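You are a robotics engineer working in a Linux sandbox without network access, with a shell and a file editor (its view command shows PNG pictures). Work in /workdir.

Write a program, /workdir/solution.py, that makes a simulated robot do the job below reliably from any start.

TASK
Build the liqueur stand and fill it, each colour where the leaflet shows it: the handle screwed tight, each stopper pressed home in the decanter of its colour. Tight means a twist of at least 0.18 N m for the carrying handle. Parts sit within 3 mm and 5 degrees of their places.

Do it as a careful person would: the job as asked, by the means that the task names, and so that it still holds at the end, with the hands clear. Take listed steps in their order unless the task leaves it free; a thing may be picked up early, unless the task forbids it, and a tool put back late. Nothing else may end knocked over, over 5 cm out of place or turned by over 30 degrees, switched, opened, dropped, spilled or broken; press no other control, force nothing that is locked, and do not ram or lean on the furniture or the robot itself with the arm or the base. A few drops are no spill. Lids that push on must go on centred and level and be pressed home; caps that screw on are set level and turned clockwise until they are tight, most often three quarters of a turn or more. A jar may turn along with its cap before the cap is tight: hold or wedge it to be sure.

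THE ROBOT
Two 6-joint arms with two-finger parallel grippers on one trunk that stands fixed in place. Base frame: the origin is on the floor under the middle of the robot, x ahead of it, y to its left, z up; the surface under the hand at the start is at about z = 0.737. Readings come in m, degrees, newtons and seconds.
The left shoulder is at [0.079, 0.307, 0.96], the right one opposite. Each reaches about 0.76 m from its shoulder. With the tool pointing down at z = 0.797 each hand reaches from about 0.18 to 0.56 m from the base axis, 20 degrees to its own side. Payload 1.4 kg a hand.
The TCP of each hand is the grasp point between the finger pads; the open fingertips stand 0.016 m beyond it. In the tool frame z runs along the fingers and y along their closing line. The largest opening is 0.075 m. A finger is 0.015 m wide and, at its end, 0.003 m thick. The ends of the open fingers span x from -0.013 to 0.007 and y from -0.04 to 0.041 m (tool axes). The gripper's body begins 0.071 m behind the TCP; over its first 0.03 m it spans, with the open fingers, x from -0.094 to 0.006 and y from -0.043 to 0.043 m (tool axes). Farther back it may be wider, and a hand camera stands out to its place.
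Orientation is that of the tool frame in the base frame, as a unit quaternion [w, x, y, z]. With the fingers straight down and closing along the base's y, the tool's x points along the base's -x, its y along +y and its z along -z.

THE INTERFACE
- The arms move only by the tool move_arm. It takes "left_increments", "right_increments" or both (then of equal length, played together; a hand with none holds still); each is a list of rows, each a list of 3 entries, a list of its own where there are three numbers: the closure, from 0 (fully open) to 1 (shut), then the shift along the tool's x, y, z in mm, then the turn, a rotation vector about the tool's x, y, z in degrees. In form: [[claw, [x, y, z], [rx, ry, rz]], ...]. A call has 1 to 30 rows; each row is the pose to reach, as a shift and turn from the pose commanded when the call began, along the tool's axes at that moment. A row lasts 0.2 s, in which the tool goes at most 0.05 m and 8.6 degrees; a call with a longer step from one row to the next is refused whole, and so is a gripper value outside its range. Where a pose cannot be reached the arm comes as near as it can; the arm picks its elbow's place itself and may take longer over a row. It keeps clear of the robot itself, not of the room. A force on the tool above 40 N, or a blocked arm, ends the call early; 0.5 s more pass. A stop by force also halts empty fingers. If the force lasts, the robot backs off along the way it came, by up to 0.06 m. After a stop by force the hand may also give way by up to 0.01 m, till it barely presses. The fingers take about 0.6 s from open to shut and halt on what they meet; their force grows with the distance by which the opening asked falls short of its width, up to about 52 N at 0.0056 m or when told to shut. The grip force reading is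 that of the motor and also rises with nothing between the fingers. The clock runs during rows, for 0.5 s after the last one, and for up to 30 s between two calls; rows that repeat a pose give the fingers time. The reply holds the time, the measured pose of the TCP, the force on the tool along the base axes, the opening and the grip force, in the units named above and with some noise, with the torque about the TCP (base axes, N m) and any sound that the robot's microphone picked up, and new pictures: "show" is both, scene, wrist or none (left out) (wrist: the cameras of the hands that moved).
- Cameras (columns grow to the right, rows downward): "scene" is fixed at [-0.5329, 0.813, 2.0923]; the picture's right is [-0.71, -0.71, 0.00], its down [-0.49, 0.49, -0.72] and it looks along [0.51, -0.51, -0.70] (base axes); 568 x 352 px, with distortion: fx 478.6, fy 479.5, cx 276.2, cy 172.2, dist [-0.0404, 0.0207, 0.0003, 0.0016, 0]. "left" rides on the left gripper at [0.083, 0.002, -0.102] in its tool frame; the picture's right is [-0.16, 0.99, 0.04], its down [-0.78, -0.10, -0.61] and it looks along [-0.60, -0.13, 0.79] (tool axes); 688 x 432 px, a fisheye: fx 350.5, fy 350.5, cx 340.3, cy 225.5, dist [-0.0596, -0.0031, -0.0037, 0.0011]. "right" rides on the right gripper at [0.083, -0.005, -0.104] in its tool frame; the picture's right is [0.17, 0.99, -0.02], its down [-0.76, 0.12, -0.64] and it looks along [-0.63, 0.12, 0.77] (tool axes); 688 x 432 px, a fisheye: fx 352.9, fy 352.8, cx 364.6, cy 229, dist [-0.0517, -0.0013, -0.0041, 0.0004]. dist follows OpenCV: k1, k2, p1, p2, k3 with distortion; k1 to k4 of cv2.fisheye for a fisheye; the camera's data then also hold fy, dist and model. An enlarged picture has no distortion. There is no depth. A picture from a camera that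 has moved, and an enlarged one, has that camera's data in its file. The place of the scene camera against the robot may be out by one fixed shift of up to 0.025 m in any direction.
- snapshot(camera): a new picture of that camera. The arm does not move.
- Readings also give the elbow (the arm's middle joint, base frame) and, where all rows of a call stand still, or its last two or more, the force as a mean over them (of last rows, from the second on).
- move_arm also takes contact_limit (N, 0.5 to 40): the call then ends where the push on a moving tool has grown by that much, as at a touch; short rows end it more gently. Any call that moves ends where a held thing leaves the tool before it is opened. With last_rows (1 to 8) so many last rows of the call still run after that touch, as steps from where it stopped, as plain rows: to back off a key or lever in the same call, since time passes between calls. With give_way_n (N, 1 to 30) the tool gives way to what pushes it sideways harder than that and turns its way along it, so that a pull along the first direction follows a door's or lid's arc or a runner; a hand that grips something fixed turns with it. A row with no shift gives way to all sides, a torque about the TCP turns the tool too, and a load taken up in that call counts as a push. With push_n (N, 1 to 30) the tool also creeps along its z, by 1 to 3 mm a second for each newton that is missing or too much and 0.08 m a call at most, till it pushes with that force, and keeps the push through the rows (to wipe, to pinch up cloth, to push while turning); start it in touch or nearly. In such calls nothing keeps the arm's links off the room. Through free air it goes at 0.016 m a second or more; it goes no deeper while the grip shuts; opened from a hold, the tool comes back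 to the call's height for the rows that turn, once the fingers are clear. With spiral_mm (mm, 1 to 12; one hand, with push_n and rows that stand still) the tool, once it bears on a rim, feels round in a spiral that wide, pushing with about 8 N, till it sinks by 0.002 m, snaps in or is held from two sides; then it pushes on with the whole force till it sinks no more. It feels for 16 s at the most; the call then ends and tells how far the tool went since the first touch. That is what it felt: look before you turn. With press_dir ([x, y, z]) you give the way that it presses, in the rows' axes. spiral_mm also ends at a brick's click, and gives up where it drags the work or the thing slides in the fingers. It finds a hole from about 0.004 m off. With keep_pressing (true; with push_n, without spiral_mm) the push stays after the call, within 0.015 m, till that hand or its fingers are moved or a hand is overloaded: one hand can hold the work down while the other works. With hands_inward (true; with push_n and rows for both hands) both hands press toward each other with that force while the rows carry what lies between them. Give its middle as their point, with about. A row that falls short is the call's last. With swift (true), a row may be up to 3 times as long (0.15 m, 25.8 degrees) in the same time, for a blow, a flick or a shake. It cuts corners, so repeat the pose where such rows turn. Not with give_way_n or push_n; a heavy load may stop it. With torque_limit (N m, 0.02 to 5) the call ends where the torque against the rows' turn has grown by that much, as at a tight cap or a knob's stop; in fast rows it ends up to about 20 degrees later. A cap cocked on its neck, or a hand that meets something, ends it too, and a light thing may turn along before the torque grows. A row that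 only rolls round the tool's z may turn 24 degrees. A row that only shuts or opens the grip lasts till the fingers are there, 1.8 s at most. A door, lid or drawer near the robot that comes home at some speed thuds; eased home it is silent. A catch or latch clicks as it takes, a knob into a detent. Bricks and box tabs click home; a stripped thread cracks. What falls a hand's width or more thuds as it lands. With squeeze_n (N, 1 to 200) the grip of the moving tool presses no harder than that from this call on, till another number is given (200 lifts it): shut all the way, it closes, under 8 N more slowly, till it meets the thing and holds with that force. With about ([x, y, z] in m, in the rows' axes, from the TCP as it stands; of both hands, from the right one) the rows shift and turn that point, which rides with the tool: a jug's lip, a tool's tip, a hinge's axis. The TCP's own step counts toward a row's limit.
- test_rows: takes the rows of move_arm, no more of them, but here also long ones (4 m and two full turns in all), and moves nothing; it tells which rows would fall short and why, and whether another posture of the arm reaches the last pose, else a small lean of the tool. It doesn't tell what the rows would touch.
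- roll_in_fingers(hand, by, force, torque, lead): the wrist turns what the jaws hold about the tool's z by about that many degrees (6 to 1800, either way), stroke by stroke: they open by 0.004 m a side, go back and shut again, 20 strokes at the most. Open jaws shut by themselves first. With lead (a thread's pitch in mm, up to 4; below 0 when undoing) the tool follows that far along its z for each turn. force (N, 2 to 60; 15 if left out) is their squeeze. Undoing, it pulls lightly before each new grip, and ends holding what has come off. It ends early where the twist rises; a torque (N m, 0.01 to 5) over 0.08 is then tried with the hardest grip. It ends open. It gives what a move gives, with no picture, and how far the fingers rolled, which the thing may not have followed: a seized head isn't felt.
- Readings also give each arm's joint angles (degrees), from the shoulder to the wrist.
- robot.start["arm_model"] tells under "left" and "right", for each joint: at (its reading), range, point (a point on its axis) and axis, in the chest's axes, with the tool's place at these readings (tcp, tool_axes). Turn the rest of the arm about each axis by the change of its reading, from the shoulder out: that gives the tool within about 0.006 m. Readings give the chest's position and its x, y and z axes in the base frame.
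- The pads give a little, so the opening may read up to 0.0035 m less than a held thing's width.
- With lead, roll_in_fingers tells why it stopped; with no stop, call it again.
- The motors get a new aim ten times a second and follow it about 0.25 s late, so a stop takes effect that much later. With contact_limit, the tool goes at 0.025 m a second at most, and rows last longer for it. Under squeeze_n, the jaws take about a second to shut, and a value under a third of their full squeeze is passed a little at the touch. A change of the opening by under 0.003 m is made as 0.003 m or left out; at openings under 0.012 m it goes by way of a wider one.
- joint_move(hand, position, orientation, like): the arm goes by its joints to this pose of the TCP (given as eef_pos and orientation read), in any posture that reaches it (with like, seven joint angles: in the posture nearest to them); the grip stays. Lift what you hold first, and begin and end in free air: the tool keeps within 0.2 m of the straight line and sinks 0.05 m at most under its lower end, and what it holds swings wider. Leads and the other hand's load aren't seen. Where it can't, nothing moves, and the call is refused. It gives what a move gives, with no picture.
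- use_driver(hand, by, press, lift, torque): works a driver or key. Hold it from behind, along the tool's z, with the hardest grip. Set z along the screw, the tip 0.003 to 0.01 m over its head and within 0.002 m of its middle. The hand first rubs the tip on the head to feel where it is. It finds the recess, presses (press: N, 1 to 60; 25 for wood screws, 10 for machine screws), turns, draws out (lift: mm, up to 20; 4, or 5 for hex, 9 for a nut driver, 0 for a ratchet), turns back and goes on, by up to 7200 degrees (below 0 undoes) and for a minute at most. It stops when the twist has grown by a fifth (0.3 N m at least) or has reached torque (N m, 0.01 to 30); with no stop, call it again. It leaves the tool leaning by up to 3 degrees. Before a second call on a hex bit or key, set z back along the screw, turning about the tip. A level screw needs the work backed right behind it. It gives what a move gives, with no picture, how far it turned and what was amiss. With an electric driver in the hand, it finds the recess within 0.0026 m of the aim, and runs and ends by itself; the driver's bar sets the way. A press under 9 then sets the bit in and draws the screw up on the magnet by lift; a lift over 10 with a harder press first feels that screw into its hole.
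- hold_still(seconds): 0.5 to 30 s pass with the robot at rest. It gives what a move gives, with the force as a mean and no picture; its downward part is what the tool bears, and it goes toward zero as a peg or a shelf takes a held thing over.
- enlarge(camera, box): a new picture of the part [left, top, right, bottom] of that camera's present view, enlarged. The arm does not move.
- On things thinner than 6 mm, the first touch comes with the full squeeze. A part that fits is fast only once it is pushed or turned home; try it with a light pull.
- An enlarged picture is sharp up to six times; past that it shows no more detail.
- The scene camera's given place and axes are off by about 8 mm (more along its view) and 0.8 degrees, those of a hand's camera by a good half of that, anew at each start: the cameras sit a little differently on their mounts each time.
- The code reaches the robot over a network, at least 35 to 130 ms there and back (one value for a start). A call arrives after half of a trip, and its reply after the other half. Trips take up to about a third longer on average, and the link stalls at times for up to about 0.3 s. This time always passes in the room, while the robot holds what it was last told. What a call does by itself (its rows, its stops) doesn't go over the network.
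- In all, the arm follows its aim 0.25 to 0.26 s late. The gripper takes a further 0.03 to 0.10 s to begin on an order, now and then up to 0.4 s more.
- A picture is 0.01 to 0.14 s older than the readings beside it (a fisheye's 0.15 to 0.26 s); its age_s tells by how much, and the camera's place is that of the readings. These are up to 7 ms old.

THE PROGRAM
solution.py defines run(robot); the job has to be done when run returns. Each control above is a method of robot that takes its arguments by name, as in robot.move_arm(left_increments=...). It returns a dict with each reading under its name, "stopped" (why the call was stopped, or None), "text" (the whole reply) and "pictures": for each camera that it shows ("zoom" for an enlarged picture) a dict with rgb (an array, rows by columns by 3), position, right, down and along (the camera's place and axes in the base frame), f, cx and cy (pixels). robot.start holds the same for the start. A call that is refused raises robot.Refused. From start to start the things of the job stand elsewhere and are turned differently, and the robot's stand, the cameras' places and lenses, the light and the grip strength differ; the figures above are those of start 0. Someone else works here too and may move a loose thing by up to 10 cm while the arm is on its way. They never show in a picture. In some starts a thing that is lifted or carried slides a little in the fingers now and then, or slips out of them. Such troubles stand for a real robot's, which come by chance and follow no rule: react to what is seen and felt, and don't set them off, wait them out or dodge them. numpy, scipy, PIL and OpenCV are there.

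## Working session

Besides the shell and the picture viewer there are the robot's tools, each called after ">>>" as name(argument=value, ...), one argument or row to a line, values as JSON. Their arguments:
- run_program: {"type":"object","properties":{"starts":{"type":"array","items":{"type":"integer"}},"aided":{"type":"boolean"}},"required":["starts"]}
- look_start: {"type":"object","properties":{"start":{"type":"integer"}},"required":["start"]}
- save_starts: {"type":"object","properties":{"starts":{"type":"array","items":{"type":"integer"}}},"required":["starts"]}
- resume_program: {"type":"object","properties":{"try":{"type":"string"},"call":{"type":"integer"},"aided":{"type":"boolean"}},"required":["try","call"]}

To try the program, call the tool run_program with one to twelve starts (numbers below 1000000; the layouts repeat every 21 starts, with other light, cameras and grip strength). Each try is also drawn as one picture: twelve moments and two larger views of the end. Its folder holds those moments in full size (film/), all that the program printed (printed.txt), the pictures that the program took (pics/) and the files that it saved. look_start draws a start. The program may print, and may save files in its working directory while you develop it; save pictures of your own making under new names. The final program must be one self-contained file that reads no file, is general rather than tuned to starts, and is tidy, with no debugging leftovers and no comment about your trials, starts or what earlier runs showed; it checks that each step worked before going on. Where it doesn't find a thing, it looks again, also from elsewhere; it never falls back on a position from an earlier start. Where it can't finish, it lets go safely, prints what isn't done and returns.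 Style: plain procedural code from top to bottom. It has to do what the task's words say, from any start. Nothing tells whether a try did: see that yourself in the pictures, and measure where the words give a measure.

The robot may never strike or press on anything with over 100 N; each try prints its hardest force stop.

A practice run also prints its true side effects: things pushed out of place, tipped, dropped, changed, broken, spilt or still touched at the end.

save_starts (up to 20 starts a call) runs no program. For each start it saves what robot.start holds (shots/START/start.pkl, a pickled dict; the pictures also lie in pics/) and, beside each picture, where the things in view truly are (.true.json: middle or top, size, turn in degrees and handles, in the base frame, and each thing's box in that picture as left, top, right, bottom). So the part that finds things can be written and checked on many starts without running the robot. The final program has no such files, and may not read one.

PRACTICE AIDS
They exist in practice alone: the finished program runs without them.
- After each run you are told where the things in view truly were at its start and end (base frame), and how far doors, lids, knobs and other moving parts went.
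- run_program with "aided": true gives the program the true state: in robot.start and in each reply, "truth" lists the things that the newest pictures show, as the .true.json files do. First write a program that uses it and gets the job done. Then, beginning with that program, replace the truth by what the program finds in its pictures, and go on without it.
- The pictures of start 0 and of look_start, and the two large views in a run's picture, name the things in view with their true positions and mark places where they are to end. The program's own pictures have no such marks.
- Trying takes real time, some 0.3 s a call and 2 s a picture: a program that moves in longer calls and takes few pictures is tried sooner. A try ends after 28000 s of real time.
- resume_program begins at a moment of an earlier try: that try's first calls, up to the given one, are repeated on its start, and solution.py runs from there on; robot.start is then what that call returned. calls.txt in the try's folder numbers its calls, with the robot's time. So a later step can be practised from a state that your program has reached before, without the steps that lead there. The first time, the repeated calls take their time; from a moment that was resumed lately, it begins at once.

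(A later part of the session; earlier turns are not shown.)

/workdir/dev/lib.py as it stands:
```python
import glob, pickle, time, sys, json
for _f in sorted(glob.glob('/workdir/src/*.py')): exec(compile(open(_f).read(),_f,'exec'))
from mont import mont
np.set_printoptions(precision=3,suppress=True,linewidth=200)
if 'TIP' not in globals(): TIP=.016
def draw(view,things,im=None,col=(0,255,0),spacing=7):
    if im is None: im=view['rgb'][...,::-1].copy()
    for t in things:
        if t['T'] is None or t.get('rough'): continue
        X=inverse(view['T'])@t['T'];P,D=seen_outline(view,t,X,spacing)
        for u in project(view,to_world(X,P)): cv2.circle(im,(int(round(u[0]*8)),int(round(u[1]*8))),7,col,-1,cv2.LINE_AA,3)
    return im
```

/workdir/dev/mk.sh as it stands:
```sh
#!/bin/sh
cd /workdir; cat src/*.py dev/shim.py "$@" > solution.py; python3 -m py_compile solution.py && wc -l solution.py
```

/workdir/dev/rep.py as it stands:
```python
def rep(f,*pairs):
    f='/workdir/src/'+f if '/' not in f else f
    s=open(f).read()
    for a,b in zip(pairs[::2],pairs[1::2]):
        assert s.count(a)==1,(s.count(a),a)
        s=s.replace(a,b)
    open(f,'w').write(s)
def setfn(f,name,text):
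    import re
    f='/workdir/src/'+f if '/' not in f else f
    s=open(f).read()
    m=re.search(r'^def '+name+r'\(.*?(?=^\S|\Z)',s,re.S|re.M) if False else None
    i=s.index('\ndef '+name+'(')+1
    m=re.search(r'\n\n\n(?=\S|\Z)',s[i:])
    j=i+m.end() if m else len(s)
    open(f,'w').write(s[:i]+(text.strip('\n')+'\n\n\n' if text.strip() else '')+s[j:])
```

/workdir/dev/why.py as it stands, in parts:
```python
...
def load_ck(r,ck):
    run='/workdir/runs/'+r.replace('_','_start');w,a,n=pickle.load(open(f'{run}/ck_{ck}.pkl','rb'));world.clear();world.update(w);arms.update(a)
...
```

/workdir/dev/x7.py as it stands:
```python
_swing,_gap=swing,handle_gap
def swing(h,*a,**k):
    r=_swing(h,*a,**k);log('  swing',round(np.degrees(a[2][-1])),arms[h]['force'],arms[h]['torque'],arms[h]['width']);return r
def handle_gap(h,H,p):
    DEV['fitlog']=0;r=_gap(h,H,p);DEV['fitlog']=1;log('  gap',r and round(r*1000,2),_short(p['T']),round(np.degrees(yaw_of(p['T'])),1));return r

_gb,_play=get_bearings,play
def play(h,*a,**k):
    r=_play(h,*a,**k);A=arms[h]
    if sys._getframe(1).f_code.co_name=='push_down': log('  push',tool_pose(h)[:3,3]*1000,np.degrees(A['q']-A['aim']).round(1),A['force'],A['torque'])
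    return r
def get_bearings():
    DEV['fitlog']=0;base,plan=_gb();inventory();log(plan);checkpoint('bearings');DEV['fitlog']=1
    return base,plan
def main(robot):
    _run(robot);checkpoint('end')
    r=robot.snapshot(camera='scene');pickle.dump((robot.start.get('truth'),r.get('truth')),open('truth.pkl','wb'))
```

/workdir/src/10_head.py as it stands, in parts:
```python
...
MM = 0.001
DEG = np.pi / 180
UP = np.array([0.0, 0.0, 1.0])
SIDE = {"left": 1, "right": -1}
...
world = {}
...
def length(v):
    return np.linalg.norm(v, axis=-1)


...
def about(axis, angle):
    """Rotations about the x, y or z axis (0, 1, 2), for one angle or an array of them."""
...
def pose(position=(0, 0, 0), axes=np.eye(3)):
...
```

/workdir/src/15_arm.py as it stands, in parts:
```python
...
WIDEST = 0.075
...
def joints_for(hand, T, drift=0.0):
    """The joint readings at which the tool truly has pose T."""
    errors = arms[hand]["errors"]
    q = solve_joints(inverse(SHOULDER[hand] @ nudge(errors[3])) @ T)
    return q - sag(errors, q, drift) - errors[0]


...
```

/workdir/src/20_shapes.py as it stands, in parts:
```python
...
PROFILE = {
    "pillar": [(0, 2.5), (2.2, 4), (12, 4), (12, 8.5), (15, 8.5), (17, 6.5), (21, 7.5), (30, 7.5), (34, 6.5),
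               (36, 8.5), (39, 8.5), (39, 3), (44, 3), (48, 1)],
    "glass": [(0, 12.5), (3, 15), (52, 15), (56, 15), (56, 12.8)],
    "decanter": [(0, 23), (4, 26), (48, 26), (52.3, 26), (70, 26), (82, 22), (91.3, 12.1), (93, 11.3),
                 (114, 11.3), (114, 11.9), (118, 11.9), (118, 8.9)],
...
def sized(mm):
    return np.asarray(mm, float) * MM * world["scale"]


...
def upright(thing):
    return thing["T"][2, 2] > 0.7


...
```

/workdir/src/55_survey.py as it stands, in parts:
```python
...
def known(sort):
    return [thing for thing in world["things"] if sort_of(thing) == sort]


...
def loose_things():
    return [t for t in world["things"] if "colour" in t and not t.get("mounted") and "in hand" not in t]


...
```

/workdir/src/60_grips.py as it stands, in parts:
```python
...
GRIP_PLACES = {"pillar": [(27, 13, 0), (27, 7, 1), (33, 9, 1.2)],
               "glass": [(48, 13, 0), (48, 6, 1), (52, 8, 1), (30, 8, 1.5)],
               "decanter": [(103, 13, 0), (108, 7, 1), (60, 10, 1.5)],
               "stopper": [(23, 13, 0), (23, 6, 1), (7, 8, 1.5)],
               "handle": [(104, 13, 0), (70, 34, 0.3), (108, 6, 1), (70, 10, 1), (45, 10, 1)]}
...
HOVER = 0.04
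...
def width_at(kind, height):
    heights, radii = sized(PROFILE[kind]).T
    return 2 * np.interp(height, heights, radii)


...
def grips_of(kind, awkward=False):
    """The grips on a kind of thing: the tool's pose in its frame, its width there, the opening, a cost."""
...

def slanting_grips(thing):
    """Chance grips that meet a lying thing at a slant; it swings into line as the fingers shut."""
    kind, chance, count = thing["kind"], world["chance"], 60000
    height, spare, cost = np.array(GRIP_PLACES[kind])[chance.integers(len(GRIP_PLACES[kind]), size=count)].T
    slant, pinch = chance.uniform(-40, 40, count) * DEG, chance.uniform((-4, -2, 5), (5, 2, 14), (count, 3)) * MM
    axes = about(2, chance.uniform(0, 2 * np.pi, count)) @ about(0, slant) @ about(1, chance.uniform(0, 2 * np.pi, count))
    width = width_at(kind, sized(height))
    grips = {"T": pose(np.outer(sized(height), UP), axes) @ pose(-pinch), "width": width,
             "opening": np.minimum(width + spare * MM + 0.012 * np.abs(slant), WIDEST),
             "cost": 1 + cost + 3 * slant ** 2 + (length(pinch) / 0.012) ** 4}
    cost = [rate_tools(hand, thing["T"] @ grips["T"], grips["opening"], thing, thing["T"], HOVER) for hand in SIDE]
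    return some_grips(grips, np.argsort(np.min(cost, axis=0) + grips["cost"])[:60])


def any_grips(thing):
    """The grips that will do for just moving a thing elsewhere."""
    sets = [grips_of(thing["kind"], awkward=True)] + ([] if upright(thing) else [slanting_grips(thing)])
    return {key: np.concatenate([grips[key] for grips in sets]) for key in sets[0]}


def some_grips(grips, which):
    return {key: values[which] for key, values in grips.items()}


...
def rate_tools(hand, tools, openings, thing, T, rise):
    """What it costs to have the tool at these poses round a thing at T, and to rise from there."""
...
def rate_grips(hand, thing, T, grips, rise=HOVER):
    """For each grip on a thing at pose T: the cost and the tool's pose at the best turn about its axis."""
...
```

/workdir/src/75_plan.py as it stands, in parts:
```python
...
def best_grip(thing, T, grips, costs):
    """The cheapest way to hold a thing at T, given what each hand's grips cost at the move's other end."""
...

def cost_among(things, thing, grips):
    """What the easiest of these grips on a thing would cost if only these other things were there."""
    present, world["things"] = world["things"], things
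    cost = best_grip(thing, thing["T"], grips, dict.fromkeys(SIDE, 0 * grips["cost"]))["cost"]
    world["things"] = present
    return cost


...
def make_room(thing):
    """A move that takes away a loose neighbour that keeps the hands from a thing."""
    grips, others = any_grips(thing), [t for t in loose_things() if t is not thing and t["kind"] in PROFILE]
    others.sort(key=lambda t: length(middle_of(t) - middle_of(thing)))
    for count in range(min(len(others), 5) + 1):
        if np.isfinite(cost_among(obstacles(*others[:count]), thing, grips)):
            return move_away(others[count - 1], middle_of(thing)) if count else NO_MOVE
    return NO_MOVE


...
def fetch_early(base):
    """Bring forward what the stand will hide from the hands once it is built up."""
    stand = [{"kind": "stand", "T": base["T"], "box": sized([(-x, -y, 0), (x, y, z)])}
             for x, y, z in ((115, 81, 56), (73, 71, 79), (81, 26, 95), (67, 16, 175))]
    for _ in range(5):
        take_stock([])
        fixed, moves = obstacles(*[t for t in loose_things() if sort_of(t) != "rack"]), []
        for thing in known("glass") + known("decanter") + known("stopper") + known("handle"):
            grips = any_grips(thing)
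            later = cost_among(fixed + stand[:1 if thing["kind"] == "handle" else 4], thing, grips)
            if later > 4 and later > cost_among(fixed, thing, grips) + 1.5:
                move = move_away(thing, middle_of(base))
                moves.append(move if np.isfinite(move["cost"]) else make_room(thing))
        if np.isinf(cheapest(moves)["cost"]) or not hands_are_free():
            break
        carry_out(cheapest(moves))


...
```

```bash
cd /workdir/dev && OMP_NUM_THREADS=1 python3 - <<'E'
from why import *
load_ck('015_16',109)
S=[t for t in known('stopper') if t['colour']=='blue'][0];B=known('base')[0]
A=world['things'];print([t['kind'] for t in A])
for name,keep in(('all',A),('nobase',[t for t in A if t is not B]),('noleaf',[t for t in A if t['kind']!='leaflet']),('onlybase',[B]),('none',[])):
    world['things']=keep;t=time.time();G=any_grips(S)
    for h in SIDE:
        c,T=rate_grips(h,S,S['T'],G);i=np.argmin(c+G['cost'])
        if np.isfinite(c[i]): print(name,h,np.isfinite(c).sum(),c[i].round(1),G['cost'][i].round(1),T[i][:3,2],T[i][:3,1],np.degrees(joints_for(h,T[i])).round(),G['T'][i][:3,3]*1000,round(time.time()-t,1))
E
```

```text
['base', 'decanter', 'glass', 'glass', 'glass', 'glass', 'stopper', 'stopper', 'plate', 'rack', 'pillar', 'pillar', 'pillar', 'pillar', 'rest', 'decanter', 'glass', 'handle', 'leaflet', 'glass']
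nobase right 2 5.2 3.6 [ 0.85   0.086 -0.52 ] [0.384 0.574 0.723] [ 24.  84. -51.   1. -16.  68.] [-8.412  7.408 12.095] 0.3
onlybase right 1 3.7 4.4 [ 0.799  0.17  -0.577] [0.407 0.554 0.727] [ 22.  86. -58.   9.  -9.  70.] [-10.323   8.884  10.242] 0.3
none right 1 3.8 4.3 [ 0.838  0.021 -0.545] [0.42  0.613 0.669] [ 25.  86. -58.   9. -20.  67.] [-8.234 10.221 11.691] 0.3
```

```bash
cd /workdir/dev && python3 - <<'E'
from rep import *
setfn('60_grips.py','slanting_grips','''
def slanting_grips(thing, count=20000):
    """Chance grips that meet a lying thing at a slant and can be reached; it swings into line as the fingers shut."""
    kind, chance = thing["kind"], world["chance"]
    height, spare, cost = np.array(GRIP_PLACES[kind])[chance.integers(len(GRIP_PLACES[kind]), size=count)].T
    slant, pinch = chance.uniform(-35, 35, count) * DEG, chance.uniform((-5, -2, 5), (6, 2, 14), (count, 3)) * MM
    axes = about(2, chance.uniform(0, 2 * np.pi, count)) @ about(0, slant) @ about(1, chance.uniform(0, 2 * np.pi, count))
    width = width_at(kind, sized(height))
    grips = {"T": pose(np.outer(sized(height + chance.uniform(-6, 6, count)), UP), axes) @ pose(-pinch), "width": width,
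             "opening": np.minimum(width + spare * MM + 0.012 * np.abs(slant), WIDEST),
             "cost": 1 + cost + 3 * slant ** 2 + (length(pinch) / 0.013) ** 4}
    grips = some_grips(grips, axes[:, :, 2] @ thing["T"][2, :3] < -0.3)
    cost = np.min([rate_tools(hand, thing["T"] @ grips["T"], grips["opening"], thing, thing["T"], HOVER) for hand in SIDE], axis=0)
    return some_grips(grips, np.argsort(cost + grips["cost"])[:min(np.isfinite(cost).sum(), 40)])
''')
setfn('60_grips.py','any_grips','''
def any_grips(thing):
    """The grips that will do for just moving a thing elsewhere."""
    sets = [grips_of(thing["kind"], awkward=True)]
    while not upright(thing) and len(sets) < 80 and sum(len(grips["T"]) for grips in sets[1:]) < 40:
        sets.append(slanting_grips(thing))
    return {key: np.concatenate([grips[key] for grips in sets]) for key in sets[0]}
''')
setfn('75_plan.py','cost_among','''
def cost_among(things, thing, grips=None):
    """What the easiest grip on a thing would cost if only these other things were there."""
    present, world["things"] = world["things"], things
    grips = grips or any_grips(thing)
    cost = best_grip(thing, thing["T"], grips, dict.fromkeys(SIDE, 0 * grips["cost"]))["cost"]
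    world["things"] = present
    return cost
''')
rep('75_plan.py','''    grips, others = any_grips(thing), [t for t in loose_things() if t is not thing and t["kind"] in PROFILE]
''','''    others = [t for t in loose_things() if t is not thing and t["kind"] in PROFILE]
''','(*others[:count]), thing, grips)','(*others[:count]), thing)','''            grips = any_grips(thing)
            later''','''            later''','else 4], thing, grips)','else 4], thing)','cost_among(fixed, thing, grips)','cost_among(fixed, thing)')
E
./mk.sh dev/x7.py; OMP_NUM_THREADS=1 python3 sim.py 015_16; grep -m1 MOVE $(ls -td /tmp/sim*|head -1)/log.txt
```

```text
2215 solution.py
015_16 sto>t 8.3 | pil 1.1 | pil 1.3 | pil 0.9 | pil 0.9 | pla 1.2 | han 1.4 | gla 1.4 | gla 3.9 | gla 1.5 | gla 0.9 | gla 0.9 | gla 1.2 | dec 0.6 | dec 0.5 | sto 2.0 | sto 1.5 | The stand is built and filled.
clock 656 cpu 20 /tmp/sim5274
[ 109    0.0    11]  MOVE stopper 8.34 left table [705.12   0.81 761.49] [ 0.72 -0.41 -0.55] [0.66 0.64 0.39] grip [-9.25  7.25 33.89] 32
```

```bash
cd /workdir; ls; ls src dev; wc -l src/*.py; cat dev/mk.sh; cat dev/x7.py
```

```text
__pycache__
dev
pics
runs
shots
solution.py
src
start0
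v
dev:
a1.py
a2.py
a3.py
a4.py
a5.py
a6.py
a6b.py
a7.py
a8.py
b1.py
b2.py
b3.py
b4.py
b5.py
b6.py
b7.py
c1.py
c2.py
c3.py
c4.py
d1.py
d2.py
d3.py
d4.py
d5.py
d6.py
d7.py
e1.py
e2.py
fake.py
geofit.py
k.py
k1.py
kin0.py
layout.py
lib.py
mk.sh
mont.py
old70.py
rep.py
shim.py
show.py
sim.py
why.py
x1.py
x2.py
x3.py
x4.py
x5.py
x6.py
x7.py
x8.py

src:
10_head.py
15_arm.py
20_shapes.py
30_fit.py
32_calibrate.py
34_clear.py
40_move.py
45_base.py
50_find.py
55_survey.py
60_grips.py
70_handle.py
75_plan.py
80_fasten.py
90_run.py
  119 src/10_head.py
  102 src/15_arm.py
  226 src/20_shapes.py
  154 src/30_fit.py
   58 src/32_calibrate.py
  128 src/34_clear.py
  163 src/40_move.py
  130 src/45_base.py
  179 src/50_find.py
  184 src/55_survey.py
  114 src/60_grips.py
  174 src/70_handle.py
  172 src/75_plan.py
  124 src/80_fasten.py
   80 src/90_run.py
 2107 total
#!/bin/sh
cd /workdir; cat src/*.py dev/shim.py "$@" > solution.py; python3 -m py_compile solution.py && wc -l solution.py
_swing,_gap=swing,handle_gap
def swing(h,*a,**k):
    r=_swing(h,*a,**k);log('  swing',round(np.degrees(a[2][-1])),arms[h]['force'],arms[h]['torque'],arms[h]['width']);return r
def handle_gap(h,H,p):
    DEV['fitlog']=0;r=_gap(h,H,p);DEV['fitlog']=1;log('  gap',r and round(r*1000,2),_short(p['T']),round(np.degrees(yaw_of(p['T'])),1));return r

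_gb,_play=get_bearings,play
def play(h,*a,**k):
    r=_play(h,*a,**k);A=arms[h]
    if sys._getframe(1).f_code.co_name=='push_down': log('  push',tool_pose(h)[:3,3]*1000,np.degrees(A['q']-A['aim']).round(1),A['force'],A['torque'])
    return r
def get_bearings():
    DEV['fitlog']=0;base,plan=_gb();inventory();log(plan);checkpoint('bearings');DEV['fitlog']=1
    return base,plan
def main(robot):
    _run(robot);checkpoint('end')
    r=robot.snapshot(camera='scene');pickle.dump((robot.start.get('truth'),r.get('truth')),open('truth.pkl','wb'))
```

```bash
cd /workdir; cat src/90_run.py src/80_fasten.py src/75_plan.py
```

```text
# ---------------------------------------------------------------- the job

def hole(host, spot, seat, entry, proud=0.0):
    return {"host": host, "at": pose(sized([*spot, seat])), "depth": float(sized(entry - seat)), "proud": proud * MM}


def far_first(base, spots):
    return sorted(spots, key=lambda spot: -to_world(base["T"], sized([*spot, 0]))[0])


def get_bearings():
    """Calibrate the arms, find all things and read the leaflet. Returns the base and the plan."""
    world["things"] = [{"kind": "unknown", "T": pose(), "rough": True, "box": [(near, -0.9, 0), (1.0, 0.9, TABLE_HEIGHT + high)]}
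                       for near, high in ((0.2, 0.13), (0.7, 0.3))]
    base, hand = find_base()
    if not (base and calibrate(hand, base) and calibrate(OTHER[hand], base)):
        return None, None
    base["mounted"] = True
    world["things"].append(base)
    world["cells"] = plane_grid((0.2, -0.85), (0.92, 0.95), 0.03, world["table"])
    world.update(unseen=nearness(middle_of(base), 0.55), bare=np.zeros(world["cells"].shape[:2]))
    if not take_stock(set(STOCK) - {"rack"}):
        return base, None
    world["things"] = [thing for thing in world["things"] if thing["kind"] != "unknown"]
    return base, find_front(base) and known("leaflet")[0]["plan"]


def build():
    """Go through the leaflet's steps. Returns the first one that could not be done, or None."""
    base, plan = get_bearings()
    if not plan:
        return "finding the parts and reading the leaflet"
    fetch_early(base)

    corners = [hole(base, corner, 10.3, 22.3) for corner in far_first(base, CORNERS)]
    for i, corner in enumerate(corners):
        if not bring("pillar", None, corner, corners[i + 1:]):
            return "setting the pillars into the base"

    plate = bring("plate", None, hole(base, (0, 0), 49.5, 66.8))
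    if not plate:
        return "laying the plate on the pillars"

    handle = bring("handle", None, hole(plate, (0, 0), 8.5, 17.3, proud=2))
    if not (handle and screw_in(handle, plate)):
        return "screwing the handle tight"

    for spot in far_first(base, BACK_ROW) + far_first(base, FRONT_ROW):
        if not bring("glass", plan[spot], hole(plate, spot, -27.2, 5)):
            return "putting the glasses in"

    decanters = []
    for spot in far_first(base, MIDDLE_ROW):
        decanters.append(bring("decanter", plan[spot], hole(plate, spot, -27.2, 5)))
        if not decanters[-1]:
            return "putting the decanters in"

    for decanter in decanters:
        neck = hole(decanter, (0, 0), 103, 118, proud=1.5)
        stopper = bring("stopper", decanter["colour"], neck)
        if not (stopper and press_home(stopper, neck)):
            return "pressing the stoppers home"
    return None


def withdraw():
    """Put down whatever is still held and take both hands clear."""
    for hand in list(SIDE) * 2:
        set_aside(hand)
        park(hand)


def run(robot):
    wake_up(robot)
    try:
        undone = build()
    except robot.Refused as refusal:
        undone = f"the step in which the robot refused a call ({refusal})"
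    withdraw()
    print(f"Not done: {undone}, and all that follows it." if undone else "The stand is built and filled.")
# ---------------------------------------------------------------- screwing the handle tight

KNOB_HEIGHT = 104
KNOB_OPENING = 0.046
TIGHT_TORQUE = 0.36
LAST_TURN = 15 * DEG


def best_stroke(handle):
    """The hand, its first pose and its clockwise angle for the easiest long turn of the knob."""
    grips, step, best = grips_of("handle"), 7.5 * DEG, (np.inf, None, None, 0)
    grips = some_grips(grips, (grips["cost"] < 0.29) & (grips["T"][:, 0, 2] > -0.3))
    for hand, grip in itertools.product(SIDE, grips["T"]):
        tools = pose(handle["T"][:3, 3], about(2, -step * np.arange(48))) @ grip
        cost = np.tile(rate_tools(hand, tools, np.full(48, KNOB_OPENING), handle, handle["T"], 0.035), 2)
        for first, count in itertools.product(range(48), range(5, 25)):
            total = cost[first:first + count + 1].max() + 36 / (count - 2)
            if total < best[0]:
                best = (total, hand, tools[first], count * step - LAST_TURN)
    return best[1:]


def swing(hand, start, knob, angles, **options):
    """Take the tool clockwise round the upright through the knob, from pose start through the angles."""
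    return play(hand, joints_for(hand, pose(knob, about(2, -angles)) @ pose(-knob) @ start), **options)


def handle_gap(hand, handle, plate):
    """How far the handle's foot is above the plate, or None if the handle isn't seen on its stud."""
    measure_stand(hand, plate, 4 * MM) or measure_stand(hand, plate, 0.015)
    found = best_fit(look_at(hand, handle), handle, (1, 1, 15, 1.5, 1.5, 3), 0, np.eye(3))
    if not matches(found, 0.4):
        return None
    handle["T"] = found["T"]
    return handle["T"][2, 3] - plate["T"][2, 3] - height_of("plate")


def tighten(hand, knob, idle):
    """Turn on in small steps until the twist shows that the handle is tight. Returns the greatest twist."""
    start, twist = tool_at(hand, arms[hand]["aim"]), 0.0
    for angle in np.linspace(0, LAST_TURN, 7)[1:]:
        if twist < TIGHT_TORQUE:
            swing(hand, start, knob, np.array([angle - DEG, angle, angle]))
            twist = max(twist, arms[hand]["torque"][2] - idle)
    return twist


def screw_in(handle, plate):
    """Turn the handle down its stud, stroke by stroke. Tells whether it ended tight."""
    hand, tool, span = best_stroke(handle)
    if not hand:
        return False
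    arm, idle, tight = arms[hand], [], False
    park(OTHER[hand])
    arm["opening"] = KNOB_OPENING
    pinch = to_local(tool, handle["T"][:3, 3] + UP * sized(KNOB_HEIGHT))
    if not travel(hand, joints_for(hand, shifted(tool, UP * 0.035))):
        return False
    for _ in range(int(2700 * DEG / span)):
        gap = handle_gap(hand, handle, plate)
        if gap is None or (tight and gap < 1.5 * MM):
            break
        knob = np.append(plate["T"][:2, 3], handle["T"][2, 3] + sized(KNOB_HEIGHT))
        tool = shifted(tool, knob - to_world(tool, pinch))
        if not settle(hand, tool, MM):
            break
        play(hand, [arm["aim"]] * 3, [0.036, 0.03, 0])
        pressed, angles = shifted(tool, -UP * 3 * MM), np.linspace(0, span, int(span / (4 * DEG)) + 2)
        stopped = swing(hand, pressed, knob, angles[1:], torque_limit=0.22)
        if stopped:
            tight = tighten(hand, knob, np.median(idle or [0.05])) > 0.24
        else:
            idle.append(arm["torque"][2])
        set_fingers(hand, KNOB_OPENING, 2)
        turned = -turn_vector(tool_at(hand, arm["aim"])[:3, :3] @ tool[:3, :3].T)[2]
        swing(hand, tool, knob, np.linspace(turned, 0, int(abs(turned) / (7 * DEG)) + 2))
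    rise(hand)
    return tight and gap is not None and gap < 1.5 * MM


# ---------------------------------------------------------------- pressing a stopper home

FIRM_PUSH = 31


def pressing_grip(stopper):
    """The grip on a stopper from which a push straight down bends the wrist least."""
    grips, moves = grips_of("stopper"), []
    for hand in SIDE:
        cost, tools = rate_grips(hand, stopper, stopper["T"], grips)
        q = joints_for(hand, tools)
        aims = pushing_down(q, FIRM_PUSH)
        cost += grips["cost"] + 5 * length(aims - q) + 20 * np.maximum(2 * DEG - leeway(aims), 0)
        i = np.argmin(cost + 0.2 * world["chance"].random(len(cost)))
        moves.append(dict(some_grips(grips, i), cost=cost[i], hand=hand, thing=stopper, tool=tools[i]))
    return cheapest(moves)


def push_down(hand):
    """Push down ever harder with what the hand grips. Tells whether it snapped in or bore a firm push."""
    arm, snaps = arms[hand], world["snaps"]
    start, home = arm["aim"], False
    for force in range(4, 50, 3):
        aim = pushing_down(start, force)
        if home or leeway(aim) < 0 or play(hand, np.linspace(arm["aim"], aim, 3)[1:]):
            break
        home = world["snaps"] > snaps or arm["force"][2] > FIRM_PUSH
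    play(hand, paced(np.linspace(arm["aim"], start, 20), 0.4))
    return home


def press_home(stopper, place):
    """Take a stopper that sits in its decanter from above and press it home. Tells whether that worked."""
    for _ in range(4):
        move = pressing_grip(stopper)
        if np.isfinite(move["cost"]) and is_known(stopper) and grasp(move):
            home = push_down(move["hand"])
            set_fingers(move["hand"], move["opening"], 2)
            rise(move["hand"])
            if sits_in(move["hand"], stopper, place) and home:
                return True
    return False


# ---------------------------------------------------------------- planning the moves

TABLE = {"kind": "table", "T": pose()}
RELAY_COST = 1.2
NO_MOVE = {"cost": np.inf}


def place_costs(thing, place, grips):
    return {hand: rate_grips(hand, thing, pose_of(place), grips, place["depth"] + LEAD_IN)[0] for hand in SIDE}


def best_grip(thing, T, grips, costs):
    """The cheapest way to hold a thing at T, given what each hand's grips cost at the move's other end."""
    best = NO_MOVE
    for hand, cost in costs.items():
        usable = some_grips(dict(grips, cost=grips["cost"] + cost), np.isfinite(cost))
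        if len(usable["cost"]):
            here, tools = rate_grips(hand, thing, T, usable)
            i = np.argmin(here + usable["cost"])
            if here[i] + usable["cost"][i] < best["cost"]:
                best = dict(some_grips(usable, i), cost=here[i] + usable["cost"][i], hand=hand, thing=thing, tool=tools[i])
    return best


def on_table(T):
    return {"host": TABLE, "at": T, "depth": 0.0, "proud": 0.0 if T[2, 2] > 0.7 else 0.01}


def spare_places(thing, count):
    """Some places where a thing could be set down for a while: on bare table, or for the plate on its rest."""
    kind, chance, cells = thing["kind"], world["chance"], world["cells"]
    if kind == "plate":
        top = known("rest")[0]["T"] @ pose(UP * height_of("rest"))
        return [on_table(top @ nudge(chance.uniform(-1, 1, 6) * (0, 0, 1.6, 0.015, 0.015, 0))) for _ in range(count)]
    taken = clearance(np.append(cells + UP * 0.01, 0 * cells[..., :1], axis=2)[..., None, :], obstacles()) < 0.035
    cells = cells[cv2.erode(np.uint8((world["bare"] > 0) | taken), np.ones((3, 3), np.uint8), borderValue=0) > 0]
    places = []
    for _ in range(count):
        lying = kind in ("stopper", "pillar") or (not upright(thing) and chance.random() < 0.5)
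        poses = shifted(resting_poses(kind, lying, 24)[chance.integers(24)], cells)
        room = clearance(placed_balls(poses, thing_balls(kind)), obstacles(thing))
        cost = length(cells[:, :2] - chance.normal((0.42, 0), (0.08, 0.25))) - 3 * room
        if (room > 0.015).any():
            places.append(on_table(poses[np.argmin(cost + 9 * (room <= 0.015))]))
    return places


def cheapest(moves):
    return min(moves, key=lambda move: move["cost"], default=NO_MOVE)


def moves_to(thing, stops, grips):
    """The best move of a thing to each of some places that it can reach."""
    rated = {hand: rate_grips(hand, thing, thing["T"], grips) for hand in SIDE}
    grips, costs = dict(grips, index=np.arange(len(grips["T"]))), {hand: rated[hand][0] for hand in SIDE}
    moves = [dict(best_grip(thing, pose_of(stop), grips, costs), to=stop) for stop in stops]
    return [dict(move, tool=rated[move["hand"]][1][move["index"]]) for move in moves if np.isfinite(move["cost"])]


def plan_move(things, place, holes, whim):
    """The best first move that brings one of the things to a place: straight there, or by way of a stop.

    Up to whim is added to each grip's cost by chance, so that a grip that failed isn't chosen for ever.
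    """
    moves = []
    for awkward, count, good_enough in ((False, 12, 3.5), (True, 16, 7), (True, 40, 20)):
        grips = grips_of(things[0]["kind"], awkward)
        grips["cost"] += whim * world["chance"].random(len(grips["cost"]))
        there = place_costs(things[0], place, grips)
        moves += [dict(best_grip(thing, thing["T"], grips, there), to=place) for thing in things]
        if cheapest(moves)["cost"] > good_enough:
            stops = [dict(stop, onward=RELAY_COST + best_grip(things[0], pose_of(stop), grips, there)["cost"])
                     for stop in holes + spare_places(things[0], count)]
            stops = [stop for stop in stops if stop["onward"] < cheapest(moves)["cost"]]
            for thing in things:
                first = any_grips(thing) if good_enough > 7 else grips
                moves += [dict(move, cost=move["cost"] + move["to"]["onward"]) for move in moves_to(thing, stops, first)]
        if cheapest(moves)["cost"] < good_enough + RELAY_COST:
            break
    return cheapest(moves)


def cost_among(things, thing, grips=None):
    """What the easiest grip on a thing would cost if only these other things were there."""
    present, world["things"] = world["things"], things
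    grips = grips or any_grips(thing)
    cost = best_grip(thing, thing["T"], grips, dict.fromkeys(SIDE, 0 * grips["cost"]))["cost"]
    world["things"] = present
    return cost


def move_away(thing, point):
    """The best move of a thing to a handy place that is well away from a point."""
    grips = grips_of(thing["kind"])
    stops = [stop for stop in spare_places(thing, 40) if length(stop["at"][:3, 3] - point) > 0.24
             and cost_among(obstacles(thing), dict(thing, T=stop["at"]), grips) < 1]
    return cheapest(moves_to(thing, stops, any_grips(thing)))


def make_room(thing):
    """A move that takes away a loose neighbour that keeps the hands from a thing."""
    others = [t for t in loose_things() if t is not thing and t["kind"] in PROFILE]
    others.sort(key=lambda t: length(middle_of(t) - middle_of(thing)))
    for count in range(min(len(others), 5) + 1):
        if np.isfinite(cost_among(obstacles(*others[:count]), thing)):
            return move_away(others[count - 1], middle_of(thing)) if count else NO_MOVE
    return NO_MOVE


def set_aside(hand):
    """Put down on the table what the hand holds, if anything."""
    thing = arms[hand]["held"]
    places = spare_places(thing, 30) if thing else []
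    costs = [rate_grips(hand, thing, pose_of(place), grip_now(hand))[0][0] for place in places]
    for i in np.argsort(costs)[:4]:
        if not has_dropped(hand) and lead_in(hand, places[i]):
            let_go(hand, arms[hand]["release"])
            rise(hand)


def carry_out(move):
    """Pick a thing up and put it into a place. Tells whether it is seen to sit there."""
    hand = move["hand"]
    if not pick(move):
        return False
    if not lead_in(hand, move["to"]):
        set_aside(hand)
        return False
    let_go(hand, move["opening"])
    rise(hand)
    return sits_in(hand, move["thing"], move["to"])


def hands_are_free():
    return not any(arm["held"] for arm in arms.values())


def fetch_early(base):
    """Bring forward what the stand will hide from the hands once it is built up."""
    stand = [{"kind": "stand", "T": base["T"], "box": sized([(-x, -y, 0), (x, y, z)])}
             for x, y, z in ((115, 81, 56), (73, 71, 79), (81, 26, 95), (67, 16, 175))]
    for _ in range(5):
        take_stock([])
        fixed, moves = obstacles(*[t for t in loose_things() if sort_of(t) != "rack"]), []
        for thing in known("glass") + known("decanter") + known("stopper") + known("handle"):
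            later = cost_among(fixed + stand[:1 if thing["kind"] == "handle" else 4], thing)
            if later > 4 and later > cost_among(fixed, thing) + 1.5:
                move = move_away(thing, middle_of(base))
                moves.append(move if np.isfinite(move["cost"]) else make_room(thing))
        if np.isinf(cheapest(moves)["cost"]) or not hands_are_free():
            break
        carry_out(cheapest(moves))


def bring(kind, colour, place, holes=()):
    """Get a thing of that kind and colour into a place, trying again as need be. Returns it, or None."""
    for attempt in range(12):
        take_stock([kind])
        things = [t for t in loose_things() if t["kind"] == kind and colour in (None, t["colour"])]
        if not (things and hands_are_free()):
            return None
        move = plan_move(things, place, list(holes), 0.3 * max(attempt - 1, 0))
        if np.isinf(move["cost"]):
            move = cheapest(make_room(thing) for thing in things)
        if np.isinf(move["cost"]):
            return None
        if carry_out(move) and move["to"] is place:
            move["thing"]["mounted"] = True
            return move["thing"]
    return None
```

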